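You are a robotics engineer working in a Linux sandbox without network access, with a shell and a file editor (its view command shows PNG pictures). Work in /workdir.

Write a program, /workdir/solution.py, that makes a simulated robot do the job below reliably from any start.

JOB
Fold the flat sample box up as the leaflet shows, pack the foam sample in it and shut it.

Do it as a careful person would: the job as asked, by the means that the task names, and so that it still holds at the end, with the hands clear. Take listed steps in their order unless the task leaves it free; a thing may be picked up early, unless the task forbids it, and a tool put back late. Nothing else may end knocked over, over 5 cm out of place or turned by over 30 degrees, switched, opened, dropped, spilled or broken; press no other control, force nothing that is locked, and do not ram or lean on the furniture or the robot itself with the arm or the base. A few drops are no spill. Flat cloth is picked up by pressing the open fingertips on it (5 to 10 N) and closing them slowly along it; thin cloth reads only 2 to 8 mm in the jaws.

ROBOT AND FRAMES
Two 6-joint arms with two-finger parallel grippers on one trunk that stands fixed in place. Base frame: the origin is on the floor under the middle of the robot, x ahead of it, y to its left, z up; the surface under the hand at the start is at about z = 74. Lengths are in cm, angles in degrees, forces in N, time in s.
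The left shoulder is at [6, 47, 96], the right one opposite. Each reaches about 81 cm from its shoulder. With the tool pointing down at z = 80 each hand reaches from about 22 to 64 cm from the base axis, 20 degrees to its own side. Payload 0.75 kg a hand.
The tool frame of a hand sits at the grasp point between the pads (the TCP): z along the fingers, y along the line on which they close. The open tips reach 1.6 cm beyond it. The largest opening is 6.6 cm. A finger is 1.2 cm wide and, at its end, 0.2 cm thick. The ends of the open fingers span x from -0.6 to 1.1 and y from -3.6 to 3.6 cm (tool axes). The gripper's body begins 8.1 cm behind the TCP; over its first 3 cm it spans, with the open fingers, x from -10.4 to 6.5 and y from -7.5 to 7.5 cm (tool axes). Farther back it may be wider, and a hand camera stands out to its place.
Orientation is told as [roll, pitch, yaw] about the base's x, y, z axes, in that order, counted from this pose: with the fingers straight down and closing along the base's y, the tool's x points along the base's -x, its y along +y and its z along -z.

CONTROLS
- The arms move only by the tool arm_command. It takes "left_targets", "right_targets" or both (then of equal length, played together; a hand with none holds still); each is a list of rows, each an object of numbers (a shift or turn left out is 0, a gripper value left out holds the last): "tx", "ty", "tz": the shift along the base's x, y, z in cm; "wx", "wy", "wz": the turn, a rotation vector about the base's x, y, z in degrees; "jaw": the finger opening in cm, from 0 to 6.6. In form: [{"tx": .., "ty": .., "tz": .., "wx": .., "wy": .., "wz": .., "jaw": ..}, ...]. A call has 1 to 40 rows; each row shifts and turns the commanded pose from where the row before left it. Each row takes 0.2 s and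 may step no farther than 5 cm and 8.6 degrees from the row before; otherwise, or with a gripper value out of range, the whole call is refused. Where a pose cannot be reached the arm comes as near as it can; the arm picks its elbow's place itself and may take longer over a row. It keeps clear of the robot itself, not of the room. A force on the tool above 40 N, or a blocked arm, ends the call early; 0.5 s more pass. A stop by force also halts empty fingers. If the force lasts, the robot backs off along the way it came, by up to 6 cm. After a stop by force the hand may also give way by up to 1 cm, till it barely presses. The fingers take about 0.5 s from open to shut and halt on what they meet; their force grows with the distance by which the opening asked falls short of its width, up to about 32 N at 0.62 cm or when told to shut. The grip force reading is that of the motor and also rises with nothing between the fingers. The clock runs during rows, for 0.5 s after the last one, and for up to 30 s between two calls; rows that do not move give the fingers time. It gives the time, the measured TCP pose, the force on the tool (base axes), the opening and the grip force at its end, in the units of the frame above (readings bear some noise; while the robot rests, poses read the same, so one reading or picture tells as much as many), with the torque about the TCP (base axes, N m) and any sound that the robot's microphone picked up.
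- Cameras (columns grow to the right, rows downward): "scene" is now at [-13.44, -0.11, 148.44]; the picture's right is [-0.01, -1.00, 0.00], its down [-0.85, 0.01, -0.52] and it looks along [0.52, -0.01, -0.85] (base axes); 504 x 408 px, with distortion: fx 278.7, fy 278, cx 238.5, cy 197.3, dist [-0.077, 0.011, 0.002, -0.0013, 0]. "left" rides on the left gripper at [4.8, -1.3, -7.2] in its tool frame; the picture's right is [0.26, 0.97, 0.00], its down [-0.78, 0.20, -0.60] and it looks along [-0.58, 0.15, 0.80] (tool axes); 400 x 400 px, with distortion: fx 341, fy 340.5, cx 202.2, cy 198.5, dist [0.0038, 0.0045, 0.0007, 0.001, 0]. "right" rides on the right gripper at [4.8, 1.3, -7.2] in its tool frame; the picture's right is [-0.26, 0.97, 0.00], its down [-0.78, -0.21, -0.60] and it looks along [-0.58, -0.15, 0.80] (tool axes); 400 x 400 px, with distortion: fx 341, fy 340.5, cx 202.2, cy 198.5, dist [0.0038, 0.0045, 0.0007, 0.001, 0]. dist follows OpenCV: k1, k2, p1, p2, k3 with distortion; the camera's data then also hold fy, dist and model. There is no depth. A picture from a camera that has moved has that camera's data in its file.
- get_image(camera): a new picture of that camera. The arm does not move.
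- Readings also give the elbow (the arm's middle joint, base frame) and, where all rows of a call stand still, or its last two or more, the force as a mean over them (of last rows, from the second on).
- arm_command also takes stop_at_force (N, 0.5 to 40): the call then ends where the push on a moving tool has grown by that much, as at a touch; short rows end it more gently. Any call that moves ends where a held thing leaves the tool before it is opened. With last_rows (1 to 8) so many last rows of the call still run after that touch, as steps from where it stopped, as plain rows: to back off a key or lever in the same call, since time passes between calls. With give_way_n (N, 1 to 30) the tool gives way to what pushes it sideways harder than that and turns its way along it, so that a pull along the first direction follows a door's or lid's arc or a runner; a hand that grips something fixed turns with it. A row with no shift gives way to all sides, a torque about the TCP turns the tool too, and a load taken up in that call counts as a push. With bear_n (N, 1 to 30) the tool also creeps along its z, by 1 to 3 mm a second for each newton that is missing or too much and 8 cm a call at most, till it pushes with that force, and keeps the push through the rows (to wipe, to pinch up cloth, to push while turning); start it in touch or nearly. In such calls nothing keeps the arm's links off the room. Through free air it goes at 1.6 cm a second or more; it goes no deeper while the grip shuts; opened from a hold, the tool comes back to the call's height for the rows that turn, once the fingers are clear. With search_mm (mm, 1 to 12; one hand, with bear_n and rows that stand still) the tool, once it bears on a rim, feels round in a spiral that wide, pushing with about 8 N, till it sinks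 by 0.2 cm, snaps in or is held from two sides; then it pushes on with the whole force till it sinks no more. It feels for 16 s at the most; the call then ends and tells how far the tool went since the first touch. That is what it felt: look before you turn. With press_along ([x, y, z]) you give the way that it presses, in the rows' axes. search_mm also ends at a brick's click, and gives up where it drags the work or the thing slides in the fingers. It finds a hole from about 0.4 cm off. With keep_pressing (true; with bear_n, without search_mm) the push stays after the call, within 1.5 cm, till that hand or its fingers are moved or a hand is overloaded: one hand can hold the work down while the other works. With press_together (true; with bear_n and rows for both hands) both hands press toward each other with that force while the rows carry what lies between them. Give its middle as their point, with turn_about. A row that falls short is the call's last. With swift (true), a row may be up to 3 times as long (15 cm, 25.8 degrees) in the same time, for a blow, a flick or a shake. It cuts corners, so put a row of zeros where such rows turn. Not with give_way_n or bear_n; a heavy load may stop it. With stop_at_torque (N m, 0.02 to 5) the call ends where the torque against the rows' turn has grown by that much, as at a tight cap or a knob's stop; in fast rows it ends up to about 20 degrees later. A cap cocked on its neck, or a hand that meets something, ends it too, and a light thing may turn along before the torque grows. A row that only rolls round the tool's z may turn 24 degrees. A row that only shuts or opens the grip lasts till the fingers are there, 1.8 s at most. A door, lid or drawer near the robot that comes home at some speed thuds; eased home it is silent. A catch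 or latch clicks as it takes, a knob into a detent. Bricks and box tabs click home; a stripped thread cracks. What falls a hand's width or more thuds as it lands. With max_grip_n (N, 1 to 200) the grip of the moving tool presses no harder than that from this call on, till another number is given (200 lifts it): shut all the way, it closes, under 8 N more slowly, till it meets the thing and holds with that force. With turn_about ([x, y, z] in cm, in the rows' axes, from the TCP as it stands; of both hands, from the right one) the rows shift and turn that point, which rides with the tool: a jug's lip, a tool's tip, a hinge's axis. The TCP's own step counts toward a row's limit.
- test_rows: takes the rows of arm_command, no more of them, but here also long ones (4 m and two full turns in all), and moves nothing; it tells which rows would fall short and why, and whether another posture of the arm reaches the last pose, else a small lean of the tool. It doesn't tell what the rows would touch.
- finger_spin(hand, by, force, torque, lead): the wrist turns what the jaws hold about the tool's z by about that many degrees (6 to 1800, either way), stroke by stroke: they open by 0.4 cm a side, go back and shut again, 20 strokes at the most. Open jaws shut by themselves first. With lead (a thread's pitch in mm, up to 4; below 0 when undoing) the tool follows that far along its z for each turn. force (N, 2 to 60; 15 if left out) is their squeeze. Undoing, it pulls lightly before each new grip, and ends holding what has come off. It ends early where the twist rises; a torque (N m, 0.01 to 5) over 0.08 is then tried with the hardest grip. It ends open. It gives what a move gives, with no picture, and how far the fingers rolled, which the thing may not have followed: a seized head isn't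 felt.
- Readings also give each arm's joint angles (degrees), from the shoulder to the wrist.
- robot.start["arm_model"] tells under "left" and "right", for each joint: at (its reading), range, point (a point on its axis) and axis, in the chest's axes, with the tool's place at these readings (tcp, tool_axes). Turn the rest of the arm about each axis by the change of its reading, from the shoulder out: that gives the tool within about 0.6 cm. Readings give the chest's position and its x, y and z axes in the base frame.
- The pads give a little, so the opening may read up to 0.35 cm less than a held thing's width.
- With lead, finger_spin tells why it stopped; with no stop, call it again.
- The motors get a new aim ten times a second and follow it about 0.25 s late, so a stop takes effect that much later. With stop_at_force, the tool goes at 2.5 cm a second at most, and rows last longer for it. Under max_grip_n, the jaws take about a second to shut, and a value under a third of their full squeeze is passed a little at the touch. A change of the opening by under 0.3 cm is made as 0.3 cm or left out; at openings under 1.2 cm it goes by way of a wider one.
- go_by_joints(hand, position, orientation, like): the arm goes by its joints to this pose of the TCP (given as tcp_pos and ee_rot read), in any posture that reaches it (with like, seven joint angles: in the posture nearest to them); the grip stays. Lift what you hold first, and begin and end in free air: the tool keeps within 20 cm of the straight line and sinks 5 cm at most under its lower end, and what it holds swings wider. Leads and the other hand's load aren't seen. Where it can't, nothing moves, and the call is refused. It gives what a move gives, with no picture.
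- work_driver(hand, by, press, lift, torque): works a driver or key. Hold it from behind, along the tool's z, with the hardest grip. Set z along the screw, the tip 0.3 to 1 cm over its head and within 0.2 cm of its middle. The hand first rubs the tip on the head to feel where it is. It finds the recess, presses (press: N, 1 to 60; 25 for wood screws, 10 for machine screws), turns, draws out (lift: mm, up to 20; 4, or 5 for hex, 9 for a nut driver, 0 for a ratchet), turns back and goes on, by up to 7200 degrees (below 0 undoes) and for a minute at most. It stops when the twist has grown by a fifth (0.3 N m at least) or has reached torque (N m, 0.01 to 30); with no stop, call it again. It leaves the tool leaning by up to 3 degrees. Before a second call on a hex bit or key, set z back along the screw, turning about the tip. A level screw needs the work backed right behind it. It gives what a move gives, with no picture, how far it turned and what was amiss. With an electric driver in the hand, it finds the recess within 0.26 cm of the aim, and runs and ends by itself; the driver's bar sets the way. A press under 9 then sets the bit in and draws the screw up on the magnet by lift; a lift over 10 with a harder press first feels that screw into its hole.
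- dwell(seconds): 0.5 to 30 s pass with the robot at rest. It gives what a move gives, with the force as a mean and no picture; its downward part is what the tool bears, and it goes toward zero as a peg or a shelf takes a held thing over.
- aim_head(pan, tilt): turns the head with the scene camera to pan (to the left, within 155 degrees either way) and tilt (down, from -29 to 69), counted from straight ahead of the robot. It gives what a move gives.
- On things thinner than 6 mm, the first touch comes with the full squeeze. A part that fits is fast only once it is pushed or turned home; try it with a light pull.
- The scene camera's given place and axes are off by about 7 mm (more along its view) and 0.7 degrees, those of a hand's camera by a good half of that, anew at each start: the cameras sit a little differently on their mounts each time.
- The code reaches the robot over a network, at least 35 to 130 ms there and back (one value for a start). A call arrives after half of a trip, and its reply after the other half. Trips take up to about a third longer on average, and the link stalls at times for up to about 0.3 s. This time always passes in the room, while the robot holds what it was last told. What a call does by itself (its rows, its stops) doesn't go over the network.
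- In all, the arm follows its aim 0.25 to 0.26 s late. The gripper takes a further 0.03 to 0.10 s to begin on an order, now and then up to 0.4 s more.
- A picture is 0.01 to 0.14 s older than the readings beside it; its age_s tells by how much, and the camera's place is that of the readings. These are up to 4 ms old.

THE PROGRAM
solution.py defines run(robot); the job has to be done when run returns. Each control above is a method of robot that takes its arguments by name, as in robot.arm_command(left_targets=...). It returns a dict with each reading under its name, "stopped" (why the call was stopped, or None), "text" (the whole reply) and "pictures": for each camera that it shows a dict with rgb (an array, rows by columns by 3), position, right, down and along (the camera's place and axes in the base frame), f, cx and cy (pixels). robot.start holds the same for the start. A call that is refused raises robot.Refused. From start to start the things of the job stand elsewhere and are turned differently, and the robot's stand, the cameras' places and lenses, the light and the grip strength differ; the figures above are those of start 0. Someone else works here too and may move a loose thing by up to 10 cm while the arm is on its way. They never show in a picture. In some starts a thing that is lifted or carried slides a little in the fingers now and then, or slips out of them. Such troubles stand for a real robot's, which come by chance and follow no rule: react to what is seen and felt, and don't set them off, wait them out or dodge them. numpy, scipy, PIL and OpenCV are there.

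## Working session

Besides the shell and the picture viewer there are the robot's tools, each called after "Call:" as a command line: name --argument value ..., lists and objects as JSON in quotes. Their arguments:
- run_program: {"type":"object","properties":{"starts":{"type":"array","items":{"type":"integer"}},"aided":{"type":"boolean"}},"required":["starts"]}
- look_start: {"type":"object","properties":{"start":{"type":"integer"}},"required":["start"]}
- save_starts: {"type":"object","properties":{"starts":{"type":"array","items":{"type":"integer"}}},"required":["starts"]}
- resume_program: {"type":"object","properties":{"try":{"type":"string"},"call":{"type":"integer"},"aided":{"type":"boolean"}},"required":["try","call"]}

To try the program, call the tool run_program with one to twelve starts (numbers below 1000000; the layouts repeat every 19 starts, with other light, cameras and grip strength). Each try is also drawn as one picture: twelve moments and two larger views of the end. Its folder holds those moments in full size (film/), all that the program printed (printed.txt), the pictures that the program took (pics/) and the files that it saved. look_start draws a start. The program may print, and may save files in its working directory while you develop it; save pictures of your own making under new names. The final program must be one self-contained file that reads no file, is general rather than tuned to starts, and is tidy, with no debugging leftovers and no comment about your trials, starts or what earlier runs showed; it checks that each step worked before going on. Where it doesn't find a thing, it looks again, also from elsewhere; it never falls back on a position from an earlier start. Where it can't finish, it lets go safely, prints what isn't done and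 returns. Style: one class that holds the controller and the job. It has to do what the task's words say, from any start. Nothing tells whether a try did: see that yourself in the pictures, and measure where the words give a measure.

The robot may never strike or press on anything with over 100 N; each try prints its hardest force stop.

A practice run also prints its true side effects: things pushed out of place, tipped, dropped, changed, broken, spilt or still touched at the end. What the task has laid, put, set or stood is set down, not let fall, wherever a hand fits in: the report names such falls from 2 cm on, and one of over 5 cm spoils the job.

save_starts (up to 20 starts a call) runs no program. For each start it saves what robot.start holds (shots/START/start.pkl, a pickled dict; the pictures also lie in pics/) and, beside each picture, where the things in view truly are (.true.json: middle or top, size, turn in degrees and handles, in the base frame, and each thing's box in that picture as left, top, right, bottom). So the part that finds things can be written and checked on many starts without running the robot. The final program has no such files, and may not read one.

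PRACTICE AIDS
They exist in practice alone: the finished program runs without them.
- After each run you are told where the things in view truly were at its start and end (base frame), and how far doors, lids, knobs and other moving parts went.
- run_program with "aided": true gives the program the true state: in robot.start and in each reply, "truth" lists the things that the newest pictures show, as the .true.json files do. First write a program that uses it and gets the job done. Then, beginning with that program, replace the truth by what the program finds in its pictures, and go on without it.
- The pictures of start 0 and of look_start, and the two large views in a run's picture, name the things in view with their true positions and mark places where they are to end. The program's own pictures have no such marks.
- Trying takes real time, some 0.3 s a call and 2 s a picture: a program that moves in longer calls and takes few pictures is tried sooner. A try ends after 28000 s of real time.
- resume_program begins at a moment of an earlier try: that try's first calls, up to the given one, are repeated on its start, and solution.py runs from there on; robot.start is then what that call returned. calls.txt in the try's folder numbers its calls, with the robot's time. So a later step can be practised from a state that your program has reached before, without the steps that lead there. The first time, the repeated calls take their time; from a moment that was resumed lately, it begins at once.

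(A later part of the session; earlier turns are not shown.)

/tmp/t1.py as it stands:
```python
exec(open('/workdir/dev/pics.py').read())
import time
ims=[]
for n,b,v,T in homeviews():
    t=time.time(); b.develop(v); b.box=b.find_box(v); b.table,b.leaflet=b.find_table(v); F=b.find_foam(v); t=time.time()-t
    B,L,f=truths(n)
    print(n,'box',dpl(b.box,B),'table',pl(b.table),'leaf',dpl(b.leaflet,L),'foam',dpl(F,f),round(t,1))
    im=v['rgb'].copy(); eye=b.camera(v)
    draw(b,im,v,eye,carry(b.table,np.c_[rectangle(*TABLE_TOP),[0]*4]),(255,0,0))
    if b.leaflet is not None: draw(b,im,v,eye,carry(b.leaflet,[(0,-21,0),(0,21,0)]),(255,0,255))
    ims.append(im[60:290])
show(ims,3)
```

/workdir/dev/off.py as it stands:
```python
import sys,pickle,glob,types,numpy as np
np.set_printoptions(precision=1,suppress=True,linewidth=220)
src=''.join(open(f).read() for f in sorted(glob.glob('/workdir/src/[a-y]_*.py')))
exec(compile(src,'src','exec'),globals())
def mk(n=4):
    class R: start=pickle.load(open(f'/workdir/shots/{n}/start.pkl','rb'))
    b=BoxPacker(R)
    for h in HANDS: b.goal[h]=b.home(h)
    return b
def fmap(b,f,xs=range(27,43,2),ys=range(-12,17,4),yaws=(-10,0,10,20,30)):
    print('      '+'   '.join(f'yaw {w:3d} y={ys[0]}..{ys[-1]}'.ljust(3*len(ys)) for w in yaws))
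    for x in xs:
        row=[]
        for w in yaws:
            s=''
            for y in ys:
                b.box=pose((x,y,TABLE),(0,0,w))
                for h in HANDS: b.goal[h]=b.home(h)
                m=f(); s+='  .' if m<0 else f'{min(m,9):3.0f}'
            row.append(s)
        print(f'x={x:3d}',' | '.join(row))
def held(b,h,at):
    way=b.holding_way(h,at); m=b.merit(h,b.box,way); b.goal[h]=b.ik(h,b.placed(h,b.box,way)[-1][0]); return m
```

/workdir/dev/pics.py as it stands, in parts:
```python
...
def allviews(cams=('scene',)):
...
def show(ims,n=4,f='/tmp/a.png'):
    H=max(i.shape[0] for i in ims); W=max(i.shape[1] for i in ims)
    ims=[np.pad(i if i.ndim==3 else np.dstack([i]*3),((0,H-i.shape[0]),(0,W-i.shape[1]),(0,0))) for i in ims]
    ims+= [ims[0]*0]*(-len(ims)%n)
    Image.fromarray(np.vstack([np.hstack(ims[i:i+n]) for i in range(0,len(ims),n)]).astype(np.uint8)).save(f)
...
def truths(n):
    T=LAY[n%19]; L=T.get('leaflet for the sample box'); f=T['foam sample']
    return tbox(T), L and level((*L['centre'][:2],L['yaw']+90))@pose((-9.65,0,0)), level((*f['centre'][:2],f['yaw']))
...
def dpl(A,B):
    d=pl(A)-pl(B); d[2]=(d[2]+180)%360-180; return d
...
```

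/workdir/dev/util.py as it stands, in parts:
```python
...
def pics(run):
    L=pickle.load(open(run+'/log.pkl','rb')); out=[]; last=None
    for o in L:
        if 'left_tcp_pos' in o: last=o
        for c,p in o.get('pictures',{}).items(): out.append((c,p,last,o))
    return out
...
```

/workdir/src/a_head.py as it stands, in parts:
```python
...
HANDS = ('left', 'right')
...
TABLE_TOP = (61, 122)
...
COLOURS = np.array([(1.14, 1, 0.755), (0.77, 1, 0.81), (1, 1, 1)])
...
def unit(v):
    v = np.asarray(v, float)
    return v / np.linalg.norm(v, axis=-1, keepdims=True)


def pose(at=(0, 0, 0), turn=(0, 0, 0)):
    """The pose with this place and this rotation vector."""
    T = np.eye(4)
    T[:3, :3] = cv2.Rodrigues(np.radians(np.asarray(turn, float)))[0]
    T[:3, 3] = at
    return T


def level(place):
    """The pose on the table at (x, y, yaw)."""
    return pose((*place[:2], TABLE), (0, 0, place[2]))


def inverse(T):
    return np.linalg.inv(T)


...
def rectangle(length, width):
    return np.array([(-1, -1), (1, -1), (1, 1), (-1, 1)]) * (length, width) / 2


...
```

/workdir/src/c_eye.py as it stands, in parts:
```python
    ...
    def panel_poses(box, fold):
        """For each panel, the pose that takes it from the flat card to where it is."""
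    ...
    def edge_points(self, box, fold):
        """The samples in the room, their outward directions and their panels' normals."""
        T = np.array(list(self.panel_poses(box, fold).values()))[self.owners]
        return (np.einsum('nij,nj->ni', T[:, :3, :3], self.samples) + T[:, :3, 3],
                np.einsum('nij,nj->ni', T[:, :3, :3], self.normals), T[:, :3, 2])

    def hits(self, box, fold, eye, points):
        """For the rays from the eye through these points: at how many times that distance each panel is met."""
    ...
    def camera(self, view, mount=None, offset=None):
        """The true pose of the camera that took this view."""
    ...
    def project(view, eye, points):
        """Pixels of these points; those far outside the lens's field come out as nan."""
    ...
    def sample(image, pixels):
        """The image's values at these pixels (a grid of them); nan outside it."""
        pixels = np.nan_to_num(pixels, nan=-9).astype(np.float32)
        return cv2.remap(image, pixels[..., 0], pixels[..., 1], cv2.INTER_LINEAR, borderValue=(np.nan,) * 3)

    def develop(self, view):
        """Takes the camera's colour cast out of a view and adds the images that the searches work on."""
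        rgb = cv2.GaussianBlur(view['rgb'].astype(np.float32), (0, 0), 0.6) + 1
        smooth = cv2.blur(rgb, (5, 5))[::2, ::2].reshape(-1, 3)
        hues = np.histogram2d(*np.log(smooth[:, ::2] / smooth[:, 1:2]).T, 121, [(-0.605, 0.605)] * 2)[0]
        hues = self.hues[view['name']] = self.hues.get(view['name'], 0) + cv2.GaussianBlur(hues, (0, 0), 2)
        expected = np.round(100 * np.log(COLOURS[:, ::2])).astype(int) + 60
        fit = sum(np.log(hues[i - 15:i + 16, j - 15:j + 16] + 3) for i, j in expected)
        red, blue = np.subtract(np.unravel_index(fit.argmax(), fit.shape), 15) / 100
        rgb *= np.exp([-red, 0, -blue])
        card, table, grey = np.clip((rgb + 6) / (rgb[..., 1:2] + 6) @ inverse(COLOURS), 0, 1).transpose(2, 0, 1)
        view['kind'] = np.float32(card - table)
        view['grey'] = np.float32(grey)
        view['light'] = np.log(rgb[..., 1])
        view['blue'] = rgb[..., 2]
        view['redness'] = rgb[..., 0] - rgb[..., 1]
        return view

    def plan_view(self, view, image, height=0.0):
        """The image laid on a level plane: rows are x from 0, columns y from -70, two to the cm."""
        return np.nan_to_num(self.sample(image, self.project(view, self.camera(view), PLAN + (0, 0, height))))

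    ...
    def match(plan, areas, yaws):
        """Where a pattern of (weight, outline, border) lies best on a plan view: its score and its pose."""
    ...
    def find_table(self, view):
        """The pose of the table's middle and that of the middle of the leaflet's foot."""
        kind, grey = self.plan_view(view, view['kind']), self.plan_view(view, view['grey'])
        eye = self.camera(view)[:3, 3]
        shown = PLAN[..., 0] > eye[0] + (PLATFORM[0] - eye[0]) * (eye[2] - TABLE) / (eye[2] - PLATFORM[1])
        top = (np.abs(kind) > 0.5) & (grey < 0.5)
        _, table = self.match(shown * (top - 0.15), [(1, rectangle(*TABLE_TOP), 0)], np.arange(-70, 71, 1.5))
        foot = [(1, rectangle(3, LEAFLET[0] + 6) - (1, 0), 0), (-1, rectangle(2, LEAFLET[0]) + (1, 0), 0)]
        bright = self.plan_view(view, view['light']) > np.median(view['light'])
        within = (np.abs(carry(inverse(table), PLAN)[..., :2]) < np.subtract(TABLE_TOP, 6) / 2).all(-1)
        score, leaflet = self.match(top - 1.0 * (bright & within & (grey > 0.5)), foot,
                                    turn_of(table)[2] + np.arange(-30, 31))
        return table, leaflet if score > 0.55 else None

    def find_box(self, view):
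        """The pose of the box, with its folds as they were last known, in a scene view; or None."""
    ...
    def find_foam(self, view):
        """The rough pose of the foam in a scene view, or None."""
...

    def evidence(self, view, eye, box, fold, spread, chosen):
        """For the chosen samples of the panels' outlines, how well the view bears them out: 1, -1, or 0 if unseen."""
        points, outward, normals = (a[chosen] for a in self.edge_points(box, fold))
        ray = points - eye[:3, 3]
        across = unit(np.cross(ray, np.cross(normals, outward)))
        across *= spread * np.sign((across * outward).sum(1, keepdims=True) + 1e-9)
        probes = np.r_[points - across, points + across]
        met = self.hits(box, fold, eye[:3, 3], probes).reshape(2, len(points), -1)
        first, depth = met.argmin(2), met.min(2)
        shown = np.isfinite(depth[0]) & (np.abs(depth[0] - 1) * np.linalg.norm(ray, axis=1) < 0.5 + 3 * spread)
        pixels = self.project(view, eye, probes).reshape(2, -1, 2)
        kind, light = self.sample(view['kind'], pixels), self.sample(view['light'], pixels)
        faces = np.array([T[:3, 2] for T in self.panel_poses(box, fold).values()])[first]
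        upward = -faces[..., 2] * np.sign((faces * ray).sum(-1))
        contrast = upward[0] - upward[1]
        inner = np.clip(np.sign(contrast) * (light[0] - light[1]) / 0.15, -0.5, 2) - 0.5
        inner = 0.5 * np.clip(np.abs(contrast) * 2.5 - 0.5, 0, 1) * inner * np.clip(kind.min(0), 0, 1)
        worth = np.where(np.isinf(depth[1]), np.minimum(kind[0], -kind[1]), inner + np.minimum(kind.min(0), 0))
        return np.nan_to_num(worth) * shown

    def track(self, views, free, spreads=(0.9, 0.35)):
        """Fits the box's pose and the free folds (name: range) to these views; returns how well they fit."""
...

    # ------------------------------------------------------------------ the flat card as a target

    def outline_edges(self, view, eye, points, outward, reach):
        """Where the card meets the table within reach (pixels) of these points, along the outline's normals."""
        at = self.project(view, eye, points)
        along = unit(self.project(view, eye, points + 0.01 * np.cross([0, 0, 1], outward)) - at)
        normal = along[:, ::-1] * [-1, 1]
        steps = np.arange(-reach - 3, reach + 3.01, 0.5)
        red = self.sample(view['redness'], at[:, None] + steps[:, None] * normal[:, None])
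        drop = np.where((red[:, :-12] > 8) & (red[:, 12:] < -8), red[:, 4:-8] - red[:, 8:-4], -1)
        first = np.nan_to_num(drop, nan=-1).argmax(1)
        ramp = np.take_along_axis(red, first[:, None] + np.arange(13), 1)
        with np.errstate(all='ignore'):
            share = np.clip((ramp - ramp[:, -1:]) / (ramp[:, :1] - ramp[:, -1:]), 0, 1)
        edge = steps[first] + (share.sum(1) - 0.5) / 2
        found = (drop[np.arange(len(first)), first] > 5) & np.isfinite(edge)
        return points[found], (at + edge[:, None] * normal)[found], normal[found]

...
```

View /tmp/a.png

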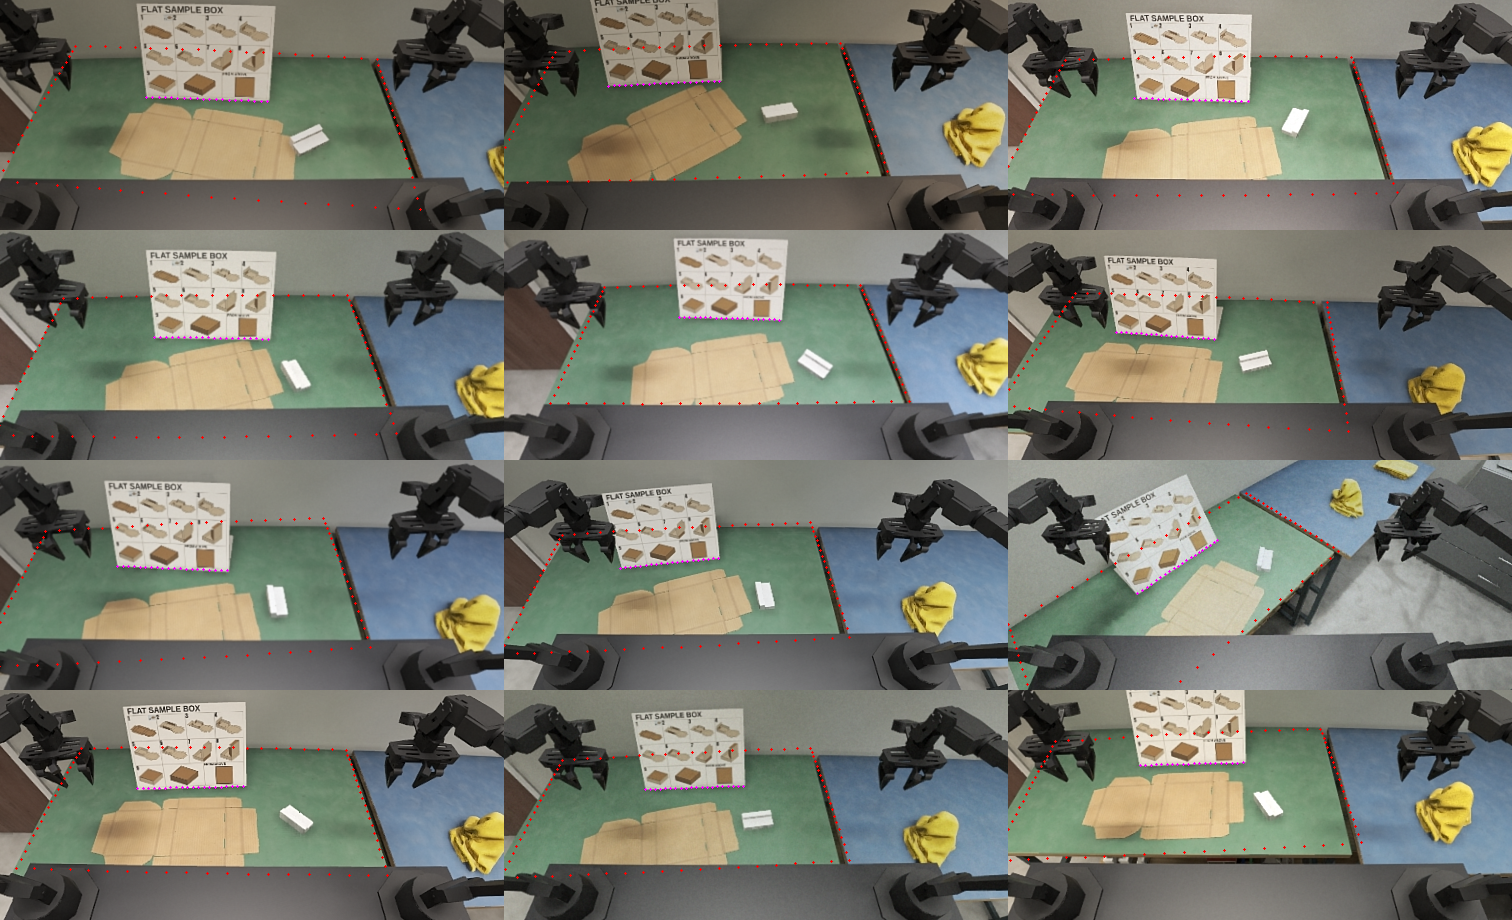

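```bash
cd /workdir; python3 - <<'E'
s=open('src/c_eye.py').read()
a=s.index("    def develop(self, view):"); b=s.index("    def plan_view(")
new='''    def palette(self, name, rgb):
        """The colours in which this camera shows the card, the table and grey things, by all its pictures so far."""
        smooth = cv2.blur(rgb, (5, 5))[::2, ::2].reshape(-1, 3)
        counts = np.histogram2d(*np.log(smooth[:, ::2] / smooth[:, 1:2]).T, 121, [(-0.605, 0.605)] * 2)[0]
        counts = self.hues[name] = self.hues.get(name, 0) + cv2.GaussianBlur(counts, (0, 0), 2)
        best = (-np.inf,)
        for saturation in np.arange(0.55, 1.3, 0.1):
            cells = np.round(100 * saturation * np.log(COLOURS[:, ::2])).astype(int) + 60
            fit = sum(np.log(counts[i - 15:i + 16, j - 15:j + 16] + 3) for i, j in cells)
            if fit.max() > best[0]:
                best = fit.max(), cells + np.unravel_index(fit.argmax(), fit.shape) - 15
        grid, colours = np.indices(counts.shape).reshape(2, -1).T, []
        for cell in best[1]:
            weights = (counts.ravel() + 1) * np.exp(-((grid - cell) ** 2).sum(1) / 32)
            red, blue = (weights @ grid / weights.sum() - 60) / 100
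            colours.append(np.exp([red, 0, blue]))
        return np.array(colours)

    def develop(self, view):
        """Adds to a view the images that the searches work on."""
        rgb = cv2.GaussianBlur(view['rgb'].astype(np.float32), (0, 0), 0.6) + 1
        colours = self.palette(view['name'], rgb)
        parts = np.float32(rgb @ inverse(colours))
        card, table, grey = np.clip((parts + (0, 0, 6)) / (rgb[..., 1:2] + 6), 0, 1).transpose(2, 0, 1)
        view.update(kind=np.float32(card - table), grey=np.float32(grey), light=np.log(rgb[..., 1]), blue=rgb[..., 2],
                    redness=(parts[..., 0] - parts[..., 1]) / np.median(rgb[..., 1]))
        return view

'''
s=s[:a]+new+s[b:]
s=s.replace("(red[:, :-12] > 8) & (red[:, 12:] < -8)","(red[:, :-12] > 0.3) & (red[:, 12:] < -0.25)").replace("first] > 5)","first] > 0.2)")
s=s.replace("_, table = self.match(shown * (top - 0.15), [(1, rectangle(*TABLE_TOP), 0)], np.arange(-70, 71, 1.5))","""bright = self.plan_view(view, view['light']) > np.median(view['light']) - 0.3
        _, table = self.match(shown * (top - 0.4 * bright), [(1, rectangle(*TABLE_TOP), 0)], np.arange(-70, 71, 1.5))""")
s=s.replace("""        bright = self.plan_view(view, view['light']) > np.median(view['light'])
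""","")
s=s.replace("_, table = self.match(shown * (top - 0.4 * bright)","_, table = self.match(shown * np.where(top, 1, -0.5 * bright)")
open('src/c_eye.py','w').write(s)
E
python3 /tmp/t1.py; cat > /tmp/t2.py <<'E'
exec(open('/workdir/dev/pics.py').read())
for n,b,v,T in allviews():
    b.develop(v); b.box=b.find_box(v); b.table,b.leaflet=b.find_table(v); F=b.find_foam(v)
    B,L,f=truths(n); e=[dpl(b.box,B),dpl(b.leaflet,L),dpl(F,f@pose(turn=(0,0,180)))]
    if not all((np.abs(x)<[3.2,3.2,4]).all() or (k==1 and L is None) for k,x in enumerate(e)): print(n,*e)
E
python3 /tmp/t2.py
```

```text
19 box [ 1.1  2.  -0. ] table [44.5  9.5  0.5] leaf [ 0.8  1.9 -0.5] foam [  0.7   1.5 179.8] 1.6
20 box [0.6 2.1 2. ] table [53. 18.  2.] leaf [0.3 2.8 1. ] foam [   0.8    2.  -179.4] 1.6
21 box [0.5 0.2 1. ] table [47.5 16.   0.5] leaf [-0.1  0.3  0.5] foam [ -0.5   0.4 179.6] 1.5
22 box [0.4 1.1 1. ] table [43.  14.   0.5] leaf [0.3 1.4 0.5] foam [   0.1    0.7 -179. ] 1.5
23 box [ 0.8 -0.6 -1. ] table [53.5  4.5  0.5] leaf [nan nan nan] foam [  0.9  -1.1 179.9] 1.5
24 box [1.5 2.1 0. ] table [45. 27. -1.] leaf [ 1.3  2.  -1. ] foam [  0.5   1.2 178.8] 1.6
25 box [ 0.2  0.  -1. ] table [43.5 22.   0.5] leaf [ 0.  -0.1  0.5] foam [ -0.4  -0.5 179. ] 1.6
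26 box [ 0.2 -1.   1. ] table [46.5 25.   3.5] leaf [-0.5 -0.7  0.5] foam [  -0.2   -0.8 -179.5] 1.6
27 box [ 0.1  1.2 -1. ] table [43.  24.5 42.5] leaf [-0.3  1.8 -0.5] foam [ -0.4   1.5 179.5] 1.5
28 box [ 1.1  0.5 -2. ] table [50.5 12.5 -1. ] leaf [ 1.6 -0.3  0. ] foam [  0.6  -0.3 179.2] 1.7
29 box [0.4 0.2 0. ] table [48.5 25.5  0.5] leaf [-0.2  0.2 -0.5] foam [  -0.    -0.2 -179. ] 1.6
30 box [2.6 0.7 1. ] table [55.5 24.5 -1. ] leaf [nan nan nan] foam [  2.3  -0.1 179.8] 1.5
5 [-0.5 -0.4  0. ] [-0.7 -0.  -0.5] [   0.3   -0.1 -179.8]
10 [0.4 1.2 0. ] [0.3 5.7 1.5] [0.4 0.6 0.3]
103 [-0.9  0.2 -1. ] [-0.3 -0.2  0.5] [nan nan nan]
137 [-0.7  1.4 -1. ] [nan nan nan] [nan nan nan]
138 [0.  0.6 0. ] [-0.2  1.  -1. ] [  0.4   1.  179.1]
```

```bash
cd /workdir; cat > /tmp/t3.py <<'E'
exec(open('/workdir/dev/pics.py').read())
import time
L=pickle.load(open('/tmp/L.pkl','rb')); rng=np.random.default_rng(0)
b=mk(4); seen=set()
for r,l in L:
    v=l['view']
    if v['name']!='scene': continue
    B,fold=l['truth']; key=tuple(np.round(np.array(list(fold.values()))/4))
    if key in seen: continue
    seen.add(key)
    b.develop(v); b.camera=lambda v,*a:l['eye']
    b.box=B@pose((*rng.uniform(-.7,.7,2),0),(0,0,rng.uniform(-3,3))); b.fold=dict(fold)
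    if fold['back']>3 or fold['far wing']>5:
        free={'back':(0,95),'lid':(-10,100),'flap':(0,120),'far wing':(0,110),'near wing':(0,110)}
    elif fold['front']+fold['inner']>3: free={'front':(0,100),'inner':(0,130)}
    else: free={'far side':(0,110),'near side':(0,110),'far front ear':(0,110),'near back ear':(0,110)}
    for k in free: b.fold[k]+=rng.uniform(-10,10)
    t=time.time(); q=b.track([v],free); t=time.time()-t
    print(r[:3],l['n'],q[0],q[1],dpl(b.box,B),' '.join(f"{''.join(w[0] for w in k.split())}={fold[k]:.0f}{b.fold[k]-fold[k]:+.0f}" for k in free),f'{t:.1f}s')
E
python3 /tmp/t3.py
```

```text
020 42 72 3 [ 0.   0.1 -0.1] fs=0+1 ns=0+18 ffe=0+27 nbe=0+22 1.1s
020 69 130 3 [ 0.1  0.  -0.1] fs=84-2 ns=0+3 ffe=-1+5 nbe=0+63 1.1s
020 103 164 9 [0.  0.1 0.1] fs=84-2 ns=85+1 ffe=-1+18 nbe=-6+6 1.0s
023 140 230 0 [0.1 0.2 0.4] fs=84-2 ns=85-5 ffe=88-5 nbe=-6+6 1.0s
023 165 203 2 [0.1 0.1 0. ] fs=84-1 ns=85+14 ffe=83-6 nbe=93+6 1.1s
025 208 184 15 [0.1 0.2 0.3] f=0+2 i=18+67 0.6s
033 138 236 0 [0.1 0.1 0.1] fs=84-1 ns=88-2 ffe=-1+6 nbe=-10+10 1.0s
033 170 214 0 [ 0.1  0.1 -0. ] fs=85-2 ns=87+1 ffe=0+4 nbe=89+4 1.2s
036 250 203 21 [0.1 0.1 0.4] f=51-4 i=73+3 0.8s
038 248 140 12 [0.5 0.4 0. ] f=90-12 i=125-49 0.8s
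038 251 192 1 [ 0.2 -0.1  1.1] f=90+1 i=121-12 0.6s
039 250 176 5 [ 0.5 -0.1  1.7] f=90+6 i=125-15 0.7s
045 247 239 9 [0.1 0.  0.5] f=51-3 i=74+2 0.8s
046 253 237 10 [ 0.2  0.2 -0. ] f=51-7 i=72+6 0.6s
050 282 174 4 [0.2 0.2 0.4] f=90-3 i=87-15 0.9s
050 294 188 13 [ 0.1  0.2 -0.1] f=90-4 i=87-16 0.7s
051 318 128 55 [ 0.6  0.3 -2.6] f=90-16 i=88+6 0.7s
051 320 142 69 [ 1.3  0.3 -7. ] f=90-31 i=88+25 0.9s
051 322 132 96 [ 2.2  0.7 -9.8] f=90-40 i=89+5 0.7s
051 326 156 8 [ 0.1  0.2 -0.6] f=90-6 i=89-12 0.8s
051 334 118 1 [ 0.2 -0.4  0.1] b=80+0 l=15+10 f=-3+8 fw=1+20 nw=0-0 1.2s
051 338 171 0 [ 0.1 -0.   0.3] b=22-3 l=5+5 f=5-1 fw=1+7 nw=0-0 1.2s
051 347 158 24 [ 0.1 -0.2  0.8] b=27-7 l=-4+2 f=-28+55 fw=144-34 nw=0+12 1.3s
051 350 200 2 [ 0.1 -0.1  0.3] b=25-5 l=-0+5 f=-12+14 fw=82-9 nw=0-0 1.1s
051 359 188 12 [ 0.1 -0.1  1.3] b=27+4 l=-3-5 f=-29+66 fw=82-4 nw=145-75 1.3s
051 362 235 5 [ 0.3 -0.2  1.8] b=25-5 l=-5+9 f=-13+13 fw=82-8 nw=82+7 1.6s
052 375 166 7 [ 0.1 -0.1  1. ] b=8+2 l=-1-1 f=142-22 fw=82+4 nw=82+3 1.4s
052 379 251 2 [ 0.1 -0.1  0. ] b=10-8 l=-2+9 f=79-7 fw=82-6 nw=82+5 1.3s
054 381 254 0 [ 0.  -0.2  1.3] b=7+6 l=-3-5 f=79-1 fw=82-0 nw=82+1 1.2s
055 424 180 13 [ 0.1 -0.1  0.4] b=87-1 l=39+1 f=79-14 fw=81-53 nw=81+26 1.4s
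055 427 220 29 [ 0.1 -0.2  0.9] b=64-4 l=27+4 f=79+12 fw=80-80 nw=81+16 1.4s
055 432 198 26 [ 0.2 -0.2  0.4] b=45-11 l=46+11 f=85+22 fw=80+6 nw=81+7 1.3s
056 419 141 24 [ 0.  -0.   0.7] b=91+4 l=36-6 f=79-23 fw=80+7 nw=81+27 1.2s
056 424 177 11 [ 0.1 -0.1  0.2] b=61+5 l=19-8 f=79-43 fw=80-5 nw=81+6 1.5s
056 430 173 25 [ 0.2 -0.2  0.6] b=59-3 l=23+2 f=94-62 fw=80+8 nw=81+6 1.3s
056 437 221 11 [ 0.1  0.1 -0. ] b=53+2 l=27-3 f=80+25 fw=80+1 nw=81+5 1.1s
057 373 231 1 [ 0.1 -0.2  1. ] b=24+0 l=-5-0 f=-13+13 fw=82-6 nw=88+7 0.9s
057 383 231 1 [ 0.2 -0.1  2.7] b=25+6 l=-6-3 f=-13+13 fw=87-2 nw=88+4 1.1s
057 393 261 1 [ 0.1 -0.2  0.5] b=22-2 l=-3+2 f=67-4 fw=87-5 nw=88+7 1.3s
057 415 154 10 [ 0.2 -0.3  0.8] b=90-7 l=57+7 f=67-18 fw=88-46 nw=88-15 1.3s
057 419 154 10 [0.1 0.  1.6] b=90-0 l=64+1 f=67-10 fw=88-42 nw=88-12 1.0s
057 425 140 16 [ 0.1 -0.2 -0.3] b=88-2 l=79+6 f=132-44 fw=88-88 nw=88-9 1.4s
057 432 195 11 [-0.  -0.1  1.2] b=88+0 l=94-4 f=86+34 fw=88+11 nw=88-12 1.2s
```

```bash
cd /workdir; cat >> dev/pics.py <<'E'
def overlay(b,v,eye,box,fold,k=5,spread=.35,raw=False):
    P=b.edge_points(box,fold)[0]; px=b.project(v,eye,P); w=b.evidence(v,eye,box,fold,spread,slice(None))
    lo=np.maximum(np.nanmin(px,0)-10,0).astype(int); hi=(np.nanmax(px,0)+10).astype(int)
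    im=cv2.resize(v['rgb'][lo[1]:hi[1],lo[0]:hi[0]],None,fx=k,fy=k,interpolation=cv2.INTER_CUBIC)
    if not raw:
      for p,e in zip(px,w):
        if e!=0 and np.isfinite(p).all(): cv2.circle(im,tuple(np.int32((p-lo+.5)*k)),1 if k<5 else 2,(0,0,255) if e>.15 else (255,0,0) if e<-.15 else (255,255,0),-1)
    return im
E
cat > /tmp/t4.py <<'E'
exec(open('/workdir/dev/pics.py').read())
L=pickle.load(open('/tmp/L.pkl','rb')); b=mk(4); ims=[]
for r,l in L:
    if l['view']['name']=='scene' and (r[:3],l['n']) in (('057',383),('025',208),('038',251),('057',432)):
        v=b.develop(l['view']); ims.append(overlay(b,v,l['eye'],*l['truth'],4))
show(ims,2)
E
python3 /tmp/t4.py
```

```text
(no output)
```

View /tmp/a.png

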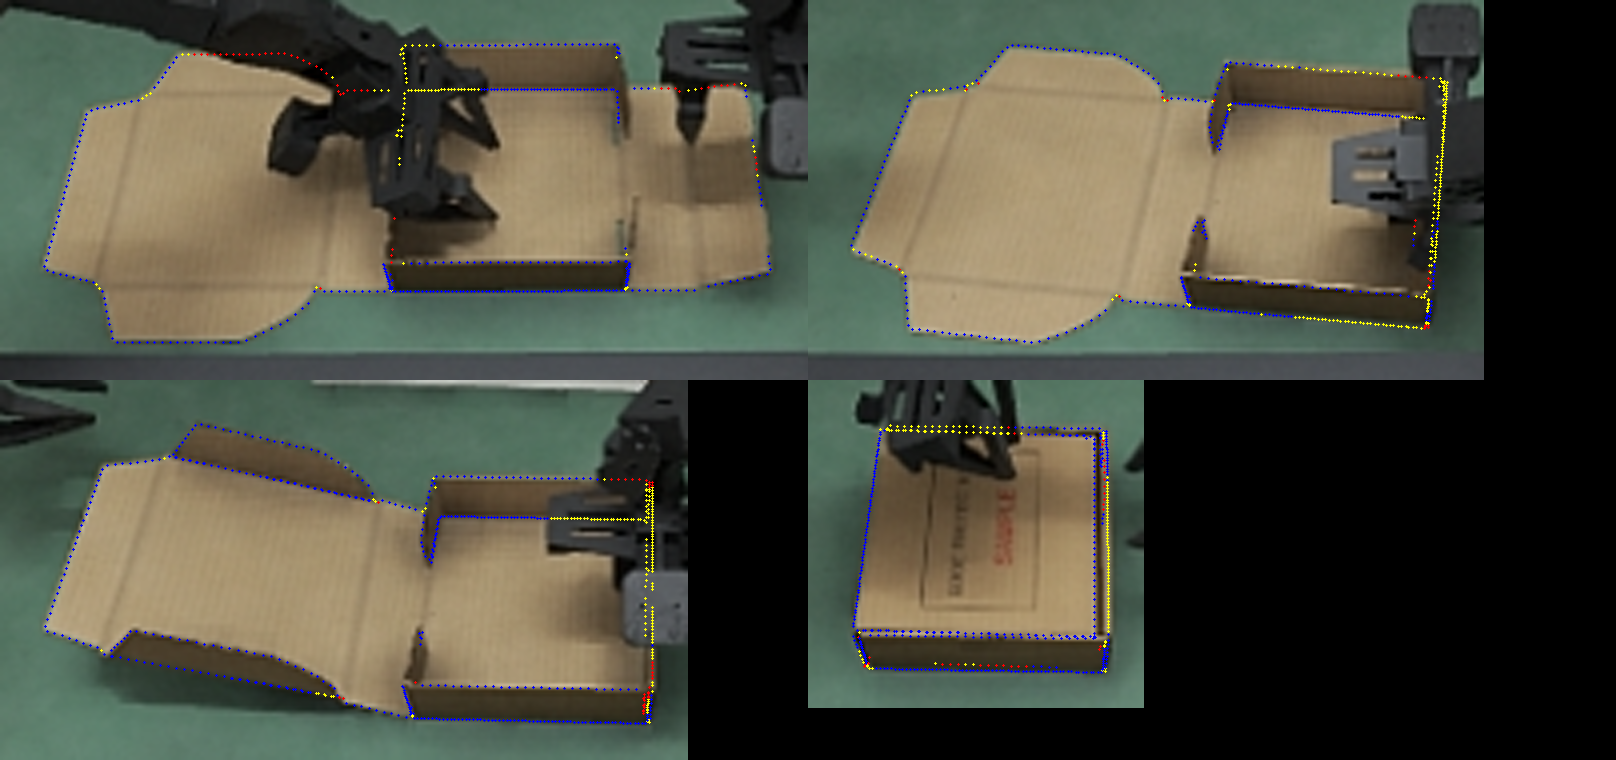

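```bash
cd /workdir; python3 - <<'E'
s=open('src/c_eye.py').read()
a=s.index("    def evidence(self"); b=s.index("    # ------------------------------------------------------------------ the flat card as a target")
new='''    def profiles(self, view, eye, box, fold, offsets):
        """Looks across each edge sample that should show in this view, at these offsets from it.

        Gives the samples' numbers, the pixels looked at, and for each of these how much it looks like that edge:
        below zero where the wrong things lie on its two sides, zero where an arm covers it.
        """
        points, outward, normals = self.edge_points(box, fold)
        ray = points - eye[:3, 3]
        distance = np.linalg.norm(ray, axis=1, keepdims=True)
        across = unit(np.cross(ray, np.cross(normals, outward)))
        across *= np.sign((across * outward).sum(1, keepdims=True) + 1e-9)
        gap = across * np.maximum(1.3 * distance / view['f'], 0.2)
        met = self.hits(box, fold, eye[:3, 3], np.r_[points - gap, points + gap]).reshape(2, len(points), -1)
        first, depth = met.argmin(2), met.min(2)
        faces = np.array([T[:3, 2] for T in self.panel_poses(box, fold).values()])[first]
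        upward = -faces[..., 2] * np.sign((faces * ray).sum(-1))
        rim, contrast = np.isinf(depth[1]), upward[0] - upward[1]
        shown = np.flatnonzero((first[0] == self.owners) & np.isfinite(depth[0]) & (rim | (np.abs(contrast) > 0.35)))
        if not len(shown):
            return shown, np.zeros((0, len(offsets), 2)), np.zeros((0, len(offsets)))
        line = points[shown, None] + across[shown, None] * np.array(offsets)[:, None]
        pixels = [self.project(view, eye, line + s * gap[shown, None]) for s in (-1, 1)]
        (kind, red, light), (kind_out, red_out, light_out) = (np.moveaxis(self.sample(view['cues'], p), -1, 0) for p in pixels)
        rim, brighter = rim[shown, None], np.sign(contrast[shown, None])
        kinds = np.minimum(kind, np.where(rim, -kind_out, kind_out))
        step = np.where(rim, (red - red_out) / 1.2, brighter * (light - light_out) / 0.3 - 0.2)
        return shown, np.mean(pixels, 0), np.nan_to_num(np.where(kinds > 0.1, step, np.minimum(kinds, 0)))

    def agreement(self, views, box, fold, slack):
        """For each edge sample in these views, how well it is borne out within the slack: from -1 to 1."""
        return np.concatenate([np.clip(2 * self.profiles(view, self.camera(view), box, fold, (-slack, 0, slack))[2].max(1),
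                                       -1, 1) for view in views])

    def refine(self, views, free, reach, expected):
        """Moves the box and its free folds so that their edges meet those found within reach in the views."""
        offsets, matches = np.linspace(-reach, reach, 21), []
        for view in views:
            eye = self.camera(view)
            shown, pixels, likeness = self.profiles(view, eye, self.box, self.fold, offsets)
            peak = likeness.max(1, keepdims=True)
            near = np.abs(offsets - offsets[likeness.argmax(1), None]) < 0.5
            weights = near * np.maximum(likeness - 0.7 * peak, 0) + 1e-9
            found = (peak[:, 0] > 0.35) & (weights[:, [0, -1]].max(1) < 0.2 * peak[:, 0]) & np.isfinite(pixels).all((1, 2))
            targets = (weights[..., None] * pixels).sum(1) / weights.sum(1, keepdims=True)
            span = pixels[:, -1] - pixels[:, 0]
            scale = 2 * reach * span / (span * span).sum(1, keepdims=True)
            matches.append((view, eye, shown[found], targets[found], scale[found]))
        count = 3 + len(free)
        start = np.r_[place_of(self.box), [self.fold[name] for name in free], np.zeros(6 * len(views))]
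        centre = np.r_[start[:3], expected, start[count:]]
        spread = np.r_[2, 2, 8, [12] * len(free), *[([0.4] * 3 + [0.15] * 3) if v['name'] in HANDS else [0.01] * 6 for v in views]]

        def errors(x):
            points = self.edge_points(level(x[:3]), {**self.fold, **dict(zip(free, x[3:]))})[0]
            out = [(x - centre) / spread]
            for (view, eye, shown, targets, scale), slip in zip(matches, x[count:].reshape(-1, 6)):
                e = ((self.project(view, eye @ pose(slip[3:], slip[:3]), points[shown]) - targets) * scale).sum(1)
                out.append(np.nan_to_num(4 * e / (1 + (4 * e / reach) ** 2) ** 0.35))
            return np.concatenate(out)

        fit = least_squares(errors, start, x_scale=spread, max_nfev=5, diff_step=None)
        self.box = level(fit.x[:3])
        self.fold.update(zip(free, fit.x[3:]))

    def track(self, views, free):
        """Fits the box's pose and the free folds (name: range) to these views; tells whether they bear it out."""
        expected = [self.fold[name] for name in free]
        found = self.find_box(views[0]) if views[0]['name'] == 'scene' else None
        if found is not None and (self.agreement(views[:1], found, self.fold, 0.7).sum()
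                                  > self.agreement(views[:1], self.box, self.fold, 0.7).sum() + 15):
            self.box = found
        self.refine(views[:1], {}, 1.3, [])
        for (name, (low, high)), usual in zip(free.items(), expected):
            self.fold[name] = max([usual, *np.arange(low, high + 1, 4)], key=lambda a: self.agreement(
                views, self.box, {**self.fold, name: a}, 0.15).sum() - 4 * np.tanh(abs(a - usual) / 20))
        for reach in (1.3, 0.7):
            self.refine(views, free, reach, expected)
        marks = self.agreement(views[:1], self.box, self.fold, 0.4)
        return (marks > 0.5).sum(), (marks < -0.5).sum()

'''
s=s[:a]+new+s[b:]
a=s.index("        card, table, grey = np.clip("); b=s.index("    def plan_view(")
s=s[:a]+'''        card, table, grey = np.clip((parts + (0, 0, 6)) / (rgb[..., 1:2] + 6), 0, 1).transpose(2, 0, 1)
        light = rgb[..., 1] / np.percentile(rgb[..., 1], 70)
        kind = card - table * np.clip((light - 0.27) / 0.1, 0, 1)
        redness = (parts[..., 0] - parts[..., 1]) / np.percentile(rgb[..., 1], 70)
        view.update(cues=np.float32(np.dstack([kind, redness, light])), grey=np.float32(grey), blue=rgb[..., 2])
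        return view

'''+s[b:]
s=s.replace("view['kind']","view['cues'][..., 0]").replace("view['redness']","view['cues'][..., 1]")
s=s.replace("self.plan_view(view, view['light']) > np.median(view['light']) - 0.3","self.plan_view(view, view['cues'][..., 2]) > 0.65")
open('src/c_eye.py','w').write(s)
s=open('src/a_head.py').read()
s=s.replace('''def inverse(T):''','''def place_of(T):
    return np.r_[T[:2, 3], np.degrees(np.arctan2(T[1, 0], T[0, 0]))]


def inverse(T):''')
open('src/a_head.py','w').write(s)
E
sed -i "s/w=b.evidence(v,eye,box,fold,spread,slice(None))/w=np.zeros(len(P)); i,_,lk=b.profiles(v,eye,box,fold,(-spread,0,spread)); w[i]=lk.max(1)/" dev/pics.py
python3 /tmp/t3.py; python3 /tmp/t1.py | cut -c1-120
```

```text
020 42 147 11 [0.1 0.  0.2] fs=0+1 ns=0+10 ffe=0+8 nbe=0+2 1.2s
020 69 241 10 [-0.1  0.  -0.1] fs=84-3 ns=0-7 ffe=-1+1 nbe=0-9 1.2s
020 103 282 20 [-0.   0.1 -0. ] fs=84-2 ns=85-1 ffe=-1+0 nbe=-6+1 1.2s
023 140 432 2 [0.  0.1 0.1] fs=84-2 ns=85-0 ffe=88-2 nbe=-6+2 1.2s
023 165 444 1 [ 0.   0.1 -0.2] fs=84-2 ns=85-2 ffe=83-1 nbe=93+4 1.0s
025 208 334 38 [ 0.   0.  -0.1] f=0+2 i=18-4 0.7s
033 138 433 3 [-0.   0.1 -0.1] fs=84-2 ns=88-0 ffe=-1+2 nbe=-10+1 1.1s
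033 170 387 1 [0.  0.1 0. ] fs=85-2 ns=87-1 ffe=0+3 nbe=89-3 1.1s
036 250 338 43 [ 0.   0.1 -0. ] f=51-3 i=73+1 0.7s
038 248 341 14 [0.5 0.2 0.1] f=90-10 i=125-1 0.6s
038 251 350 2 [ 0.1 -0.2  0.7] f=90-1 i=121-4 0.8s
039 250 342 11 [ 0.3 -0.1  1.3] f=90-3 i=125-8 0.8s
045 247 411 10 [-0.1  0.1  0.1] f=51-3 i=74-2 0.8s
046 253 403 8 [ 0.   0.1 -0.3] f=51-3 i=72-2 0.8s
050 282 369 0 [-0.   0.1  0.1] f=90-3 i=87-8 0.7s
050 294 417 9 [ 0.   0.1 -0.1] f=90-2 i=87-2 0.7s
051 318 285 91 [ 0.6  0.3 -2.6] f=90-14 i=88+3 0.7s
051 320 181 177 [ 1.2  0.7 -0.4] f=90-20 i=88+4 0.7s
051 322 196 134 [  1.9  -2.1 -14.4] f=90-16 i=89+9 0.7s
051 326 308 18 [ 0.  -0.  -0.1] f=90-3 i=89-15 0.6s
051 334 227 46 [ 0.2 -0.7 -1.2] b=80-4 l=15+6 f=-3+1 fw=1-3 nw=0+3 1.2s
051 338 332 15 [-0.  -0.   0.2] b=22+3 l=5-2 f=5-4 fw=1-1 nw=0-3 1.2s
051 347 305 15 [-0.  -0.1  0.4] b=27+3 l=-4-3 f=-28+5 fw=144+6 nw=0-3 1.2s
051 350 387 8 [-0.  -0.1  0.5] b=25-1 l=-0+2 f=-12+5 fw=82-3 nw=0+2 1.2s
051 359 369 10 [-0.  -0.2  0.7] b=27-1 l=-3+2 f=-29+3 fw=82-3 nw=145+3 1.2s
051 362 416 13 [-0.  -0.1  0.3] b=25-2 l=-5+3 f=-13+5 fw=82-3 nw=82+3 1.2s
052 375 309 12 [-0.  -0.2  0.7] b=8+3 l=-1-2 f=142+0 fw=82+8 nw=82+0 1.2s
052 379 449 12 [ 0.  -0.2  0.5] b=10-2 l=-2+2 f=79-3 fw=82-3 nw=82+3 1.2s
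054 381 468 3 [-0.  -0.1  0.2] b=7-1 l=-3+1 f=79-3 fw=82-2 nw=82+2 1.1s
055 424 358 21 [0.1 0.  0.4] b=87-0 l=39+0 f=79-8 fw=81+0 nw=81+6 1.2s
055 427 412 33 [-0.1 -0.   0.2] b=64+1 l=27-1 f=79+1 fw=80-3 nw=81+1 1.2s
055 432 385 20 [0.  0.  0.3] b=45+1 l=46-1 f=85+2 fw=80-1 nw=81+7 1.3s
056 419 238 18 [-0.  -0.1  0.2] b=91-2 l=36+2 f=79-10 fw=80+7 nw=81+8 1.2s
056 424 331 37 [-0.  -0.1 -0.2] b=61-0 l=19+0 f=79-0 fw=80-5 nw=81+6 1.4s
056 430 315 27 [-0.  -0.1 -0. ] b=59+0 l=23-0 f=94-2 fw=80-2 nw=81+7 1.3s
056 437 356 17 [-0.  -0.  -0.1] b=53+1 l=27-2 f=80+4 fw=80-6 nw=81+4 1.2s
057 373 416 6 [ 0.  -0.1  0.5] b=24-1 l=-5+2 f=-13+6 fw=82-3 nw=88+3 1.3s
057 383 419 10 [-0.  -0.1  0.4] b=25-1 l=-6+2 f=-13+4 fw=87-2 nw=88+2 1.4s
057 393 454 4 [-0.  -0.2  0.3] b=22-3 l=-3+3 f=67-4 fw=87-2 nw=88+2 1.5s
057 415 207 5 [ 0.1 -0.3  0.5] b=90-3 l=57+3 f=67-7 fw=88-7 nw=88-19 1.5s
057 419 209 7 [ 0.  -0.3  0.4] b=90-3 l=64+3 f=67-6 fw=88+0 nw=88-4 1.4s
057 425 263 7 [ 0.1 -0.2  0.3] b=88-1 l=79+1 f=132-50 fw=88+1 nw=88+13 1.4s
057 432 340 2 [-0.  -0.2  0.4] b=88-2 l=94+4 f=86-12 fw=88-8 nw=88+9 1.5s
19 box [ 1.1  2.  -0. ] table [44.5  8.   0.5] leaf [ 0.8  1.9 -0.5] foam [  0.7   1.5 179.8] 1.9
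20 box [0.6 2.1 2. ] table [53. 18.  2.] leaf [0.3 3.3 1. ] foam [   0.8    2.  -179.4] 1.8
21 box [0.5 0.2 1. ] table [47.5 16.   0.5] leaf [-0.1  0.3  0.5] foam [ -0.5   0.4 179.6] 1.9
22 box [0.4 1.1 1. ] table [43.  14.   0.5] leaf [0.3 1.4 0.5] foam [   0.1    0.7 -179. ] 1.8
23 box [ 0.8 -0.6 -1. ] table [53.5  4.5  0.5] leaf [nan nan nan] foam [  0.9  -1.1 179.9] 1.8
24 box [1.5 2.1 0. ] table [45. 27. -1.] leaf [ 1.3  2.  -1. ] foam [  0.5   1.2 178.8] 1.8
25 box [ 0.2  0.  -1. ] table [43.5 22.   0.5] leaf [ 0.  -0.1  0.5] foam [ -0.4  -0.5 179. ] 1.8
26 box [ 0.2 -1.   1. ] table [46.5 25.   3.5] leaf [-0.5 -0.7  0.5] foam [  -0.2   -0.8 -179.5] 1.9
27 box [ 0.1  1.2 -1. ] table [43.  24.5 42.5] leaf [-0.3  1.8 -0.5] foam [ -0.4   1.5 179.5] 1.8
28 box [ 1.1  0.5 -2. ] table [50.5 12.5 -1. ] leaf [ 1.6 -0.3  0. ] foam [  0.6  -0.3 179.2] 1.9
29 box [0.4 0.2 0. ] table [48.5 25.5  0.5] leaf [-0.2  0.2 -0.5] foam [  -0.    -0.2 -179. ] 1.8
30 box [2.6 0.7 1. ] table [55.5 24.5 -1. ] leaf [nan nan nan] foam [  2.3  -0.1 179.8] 1.8
```

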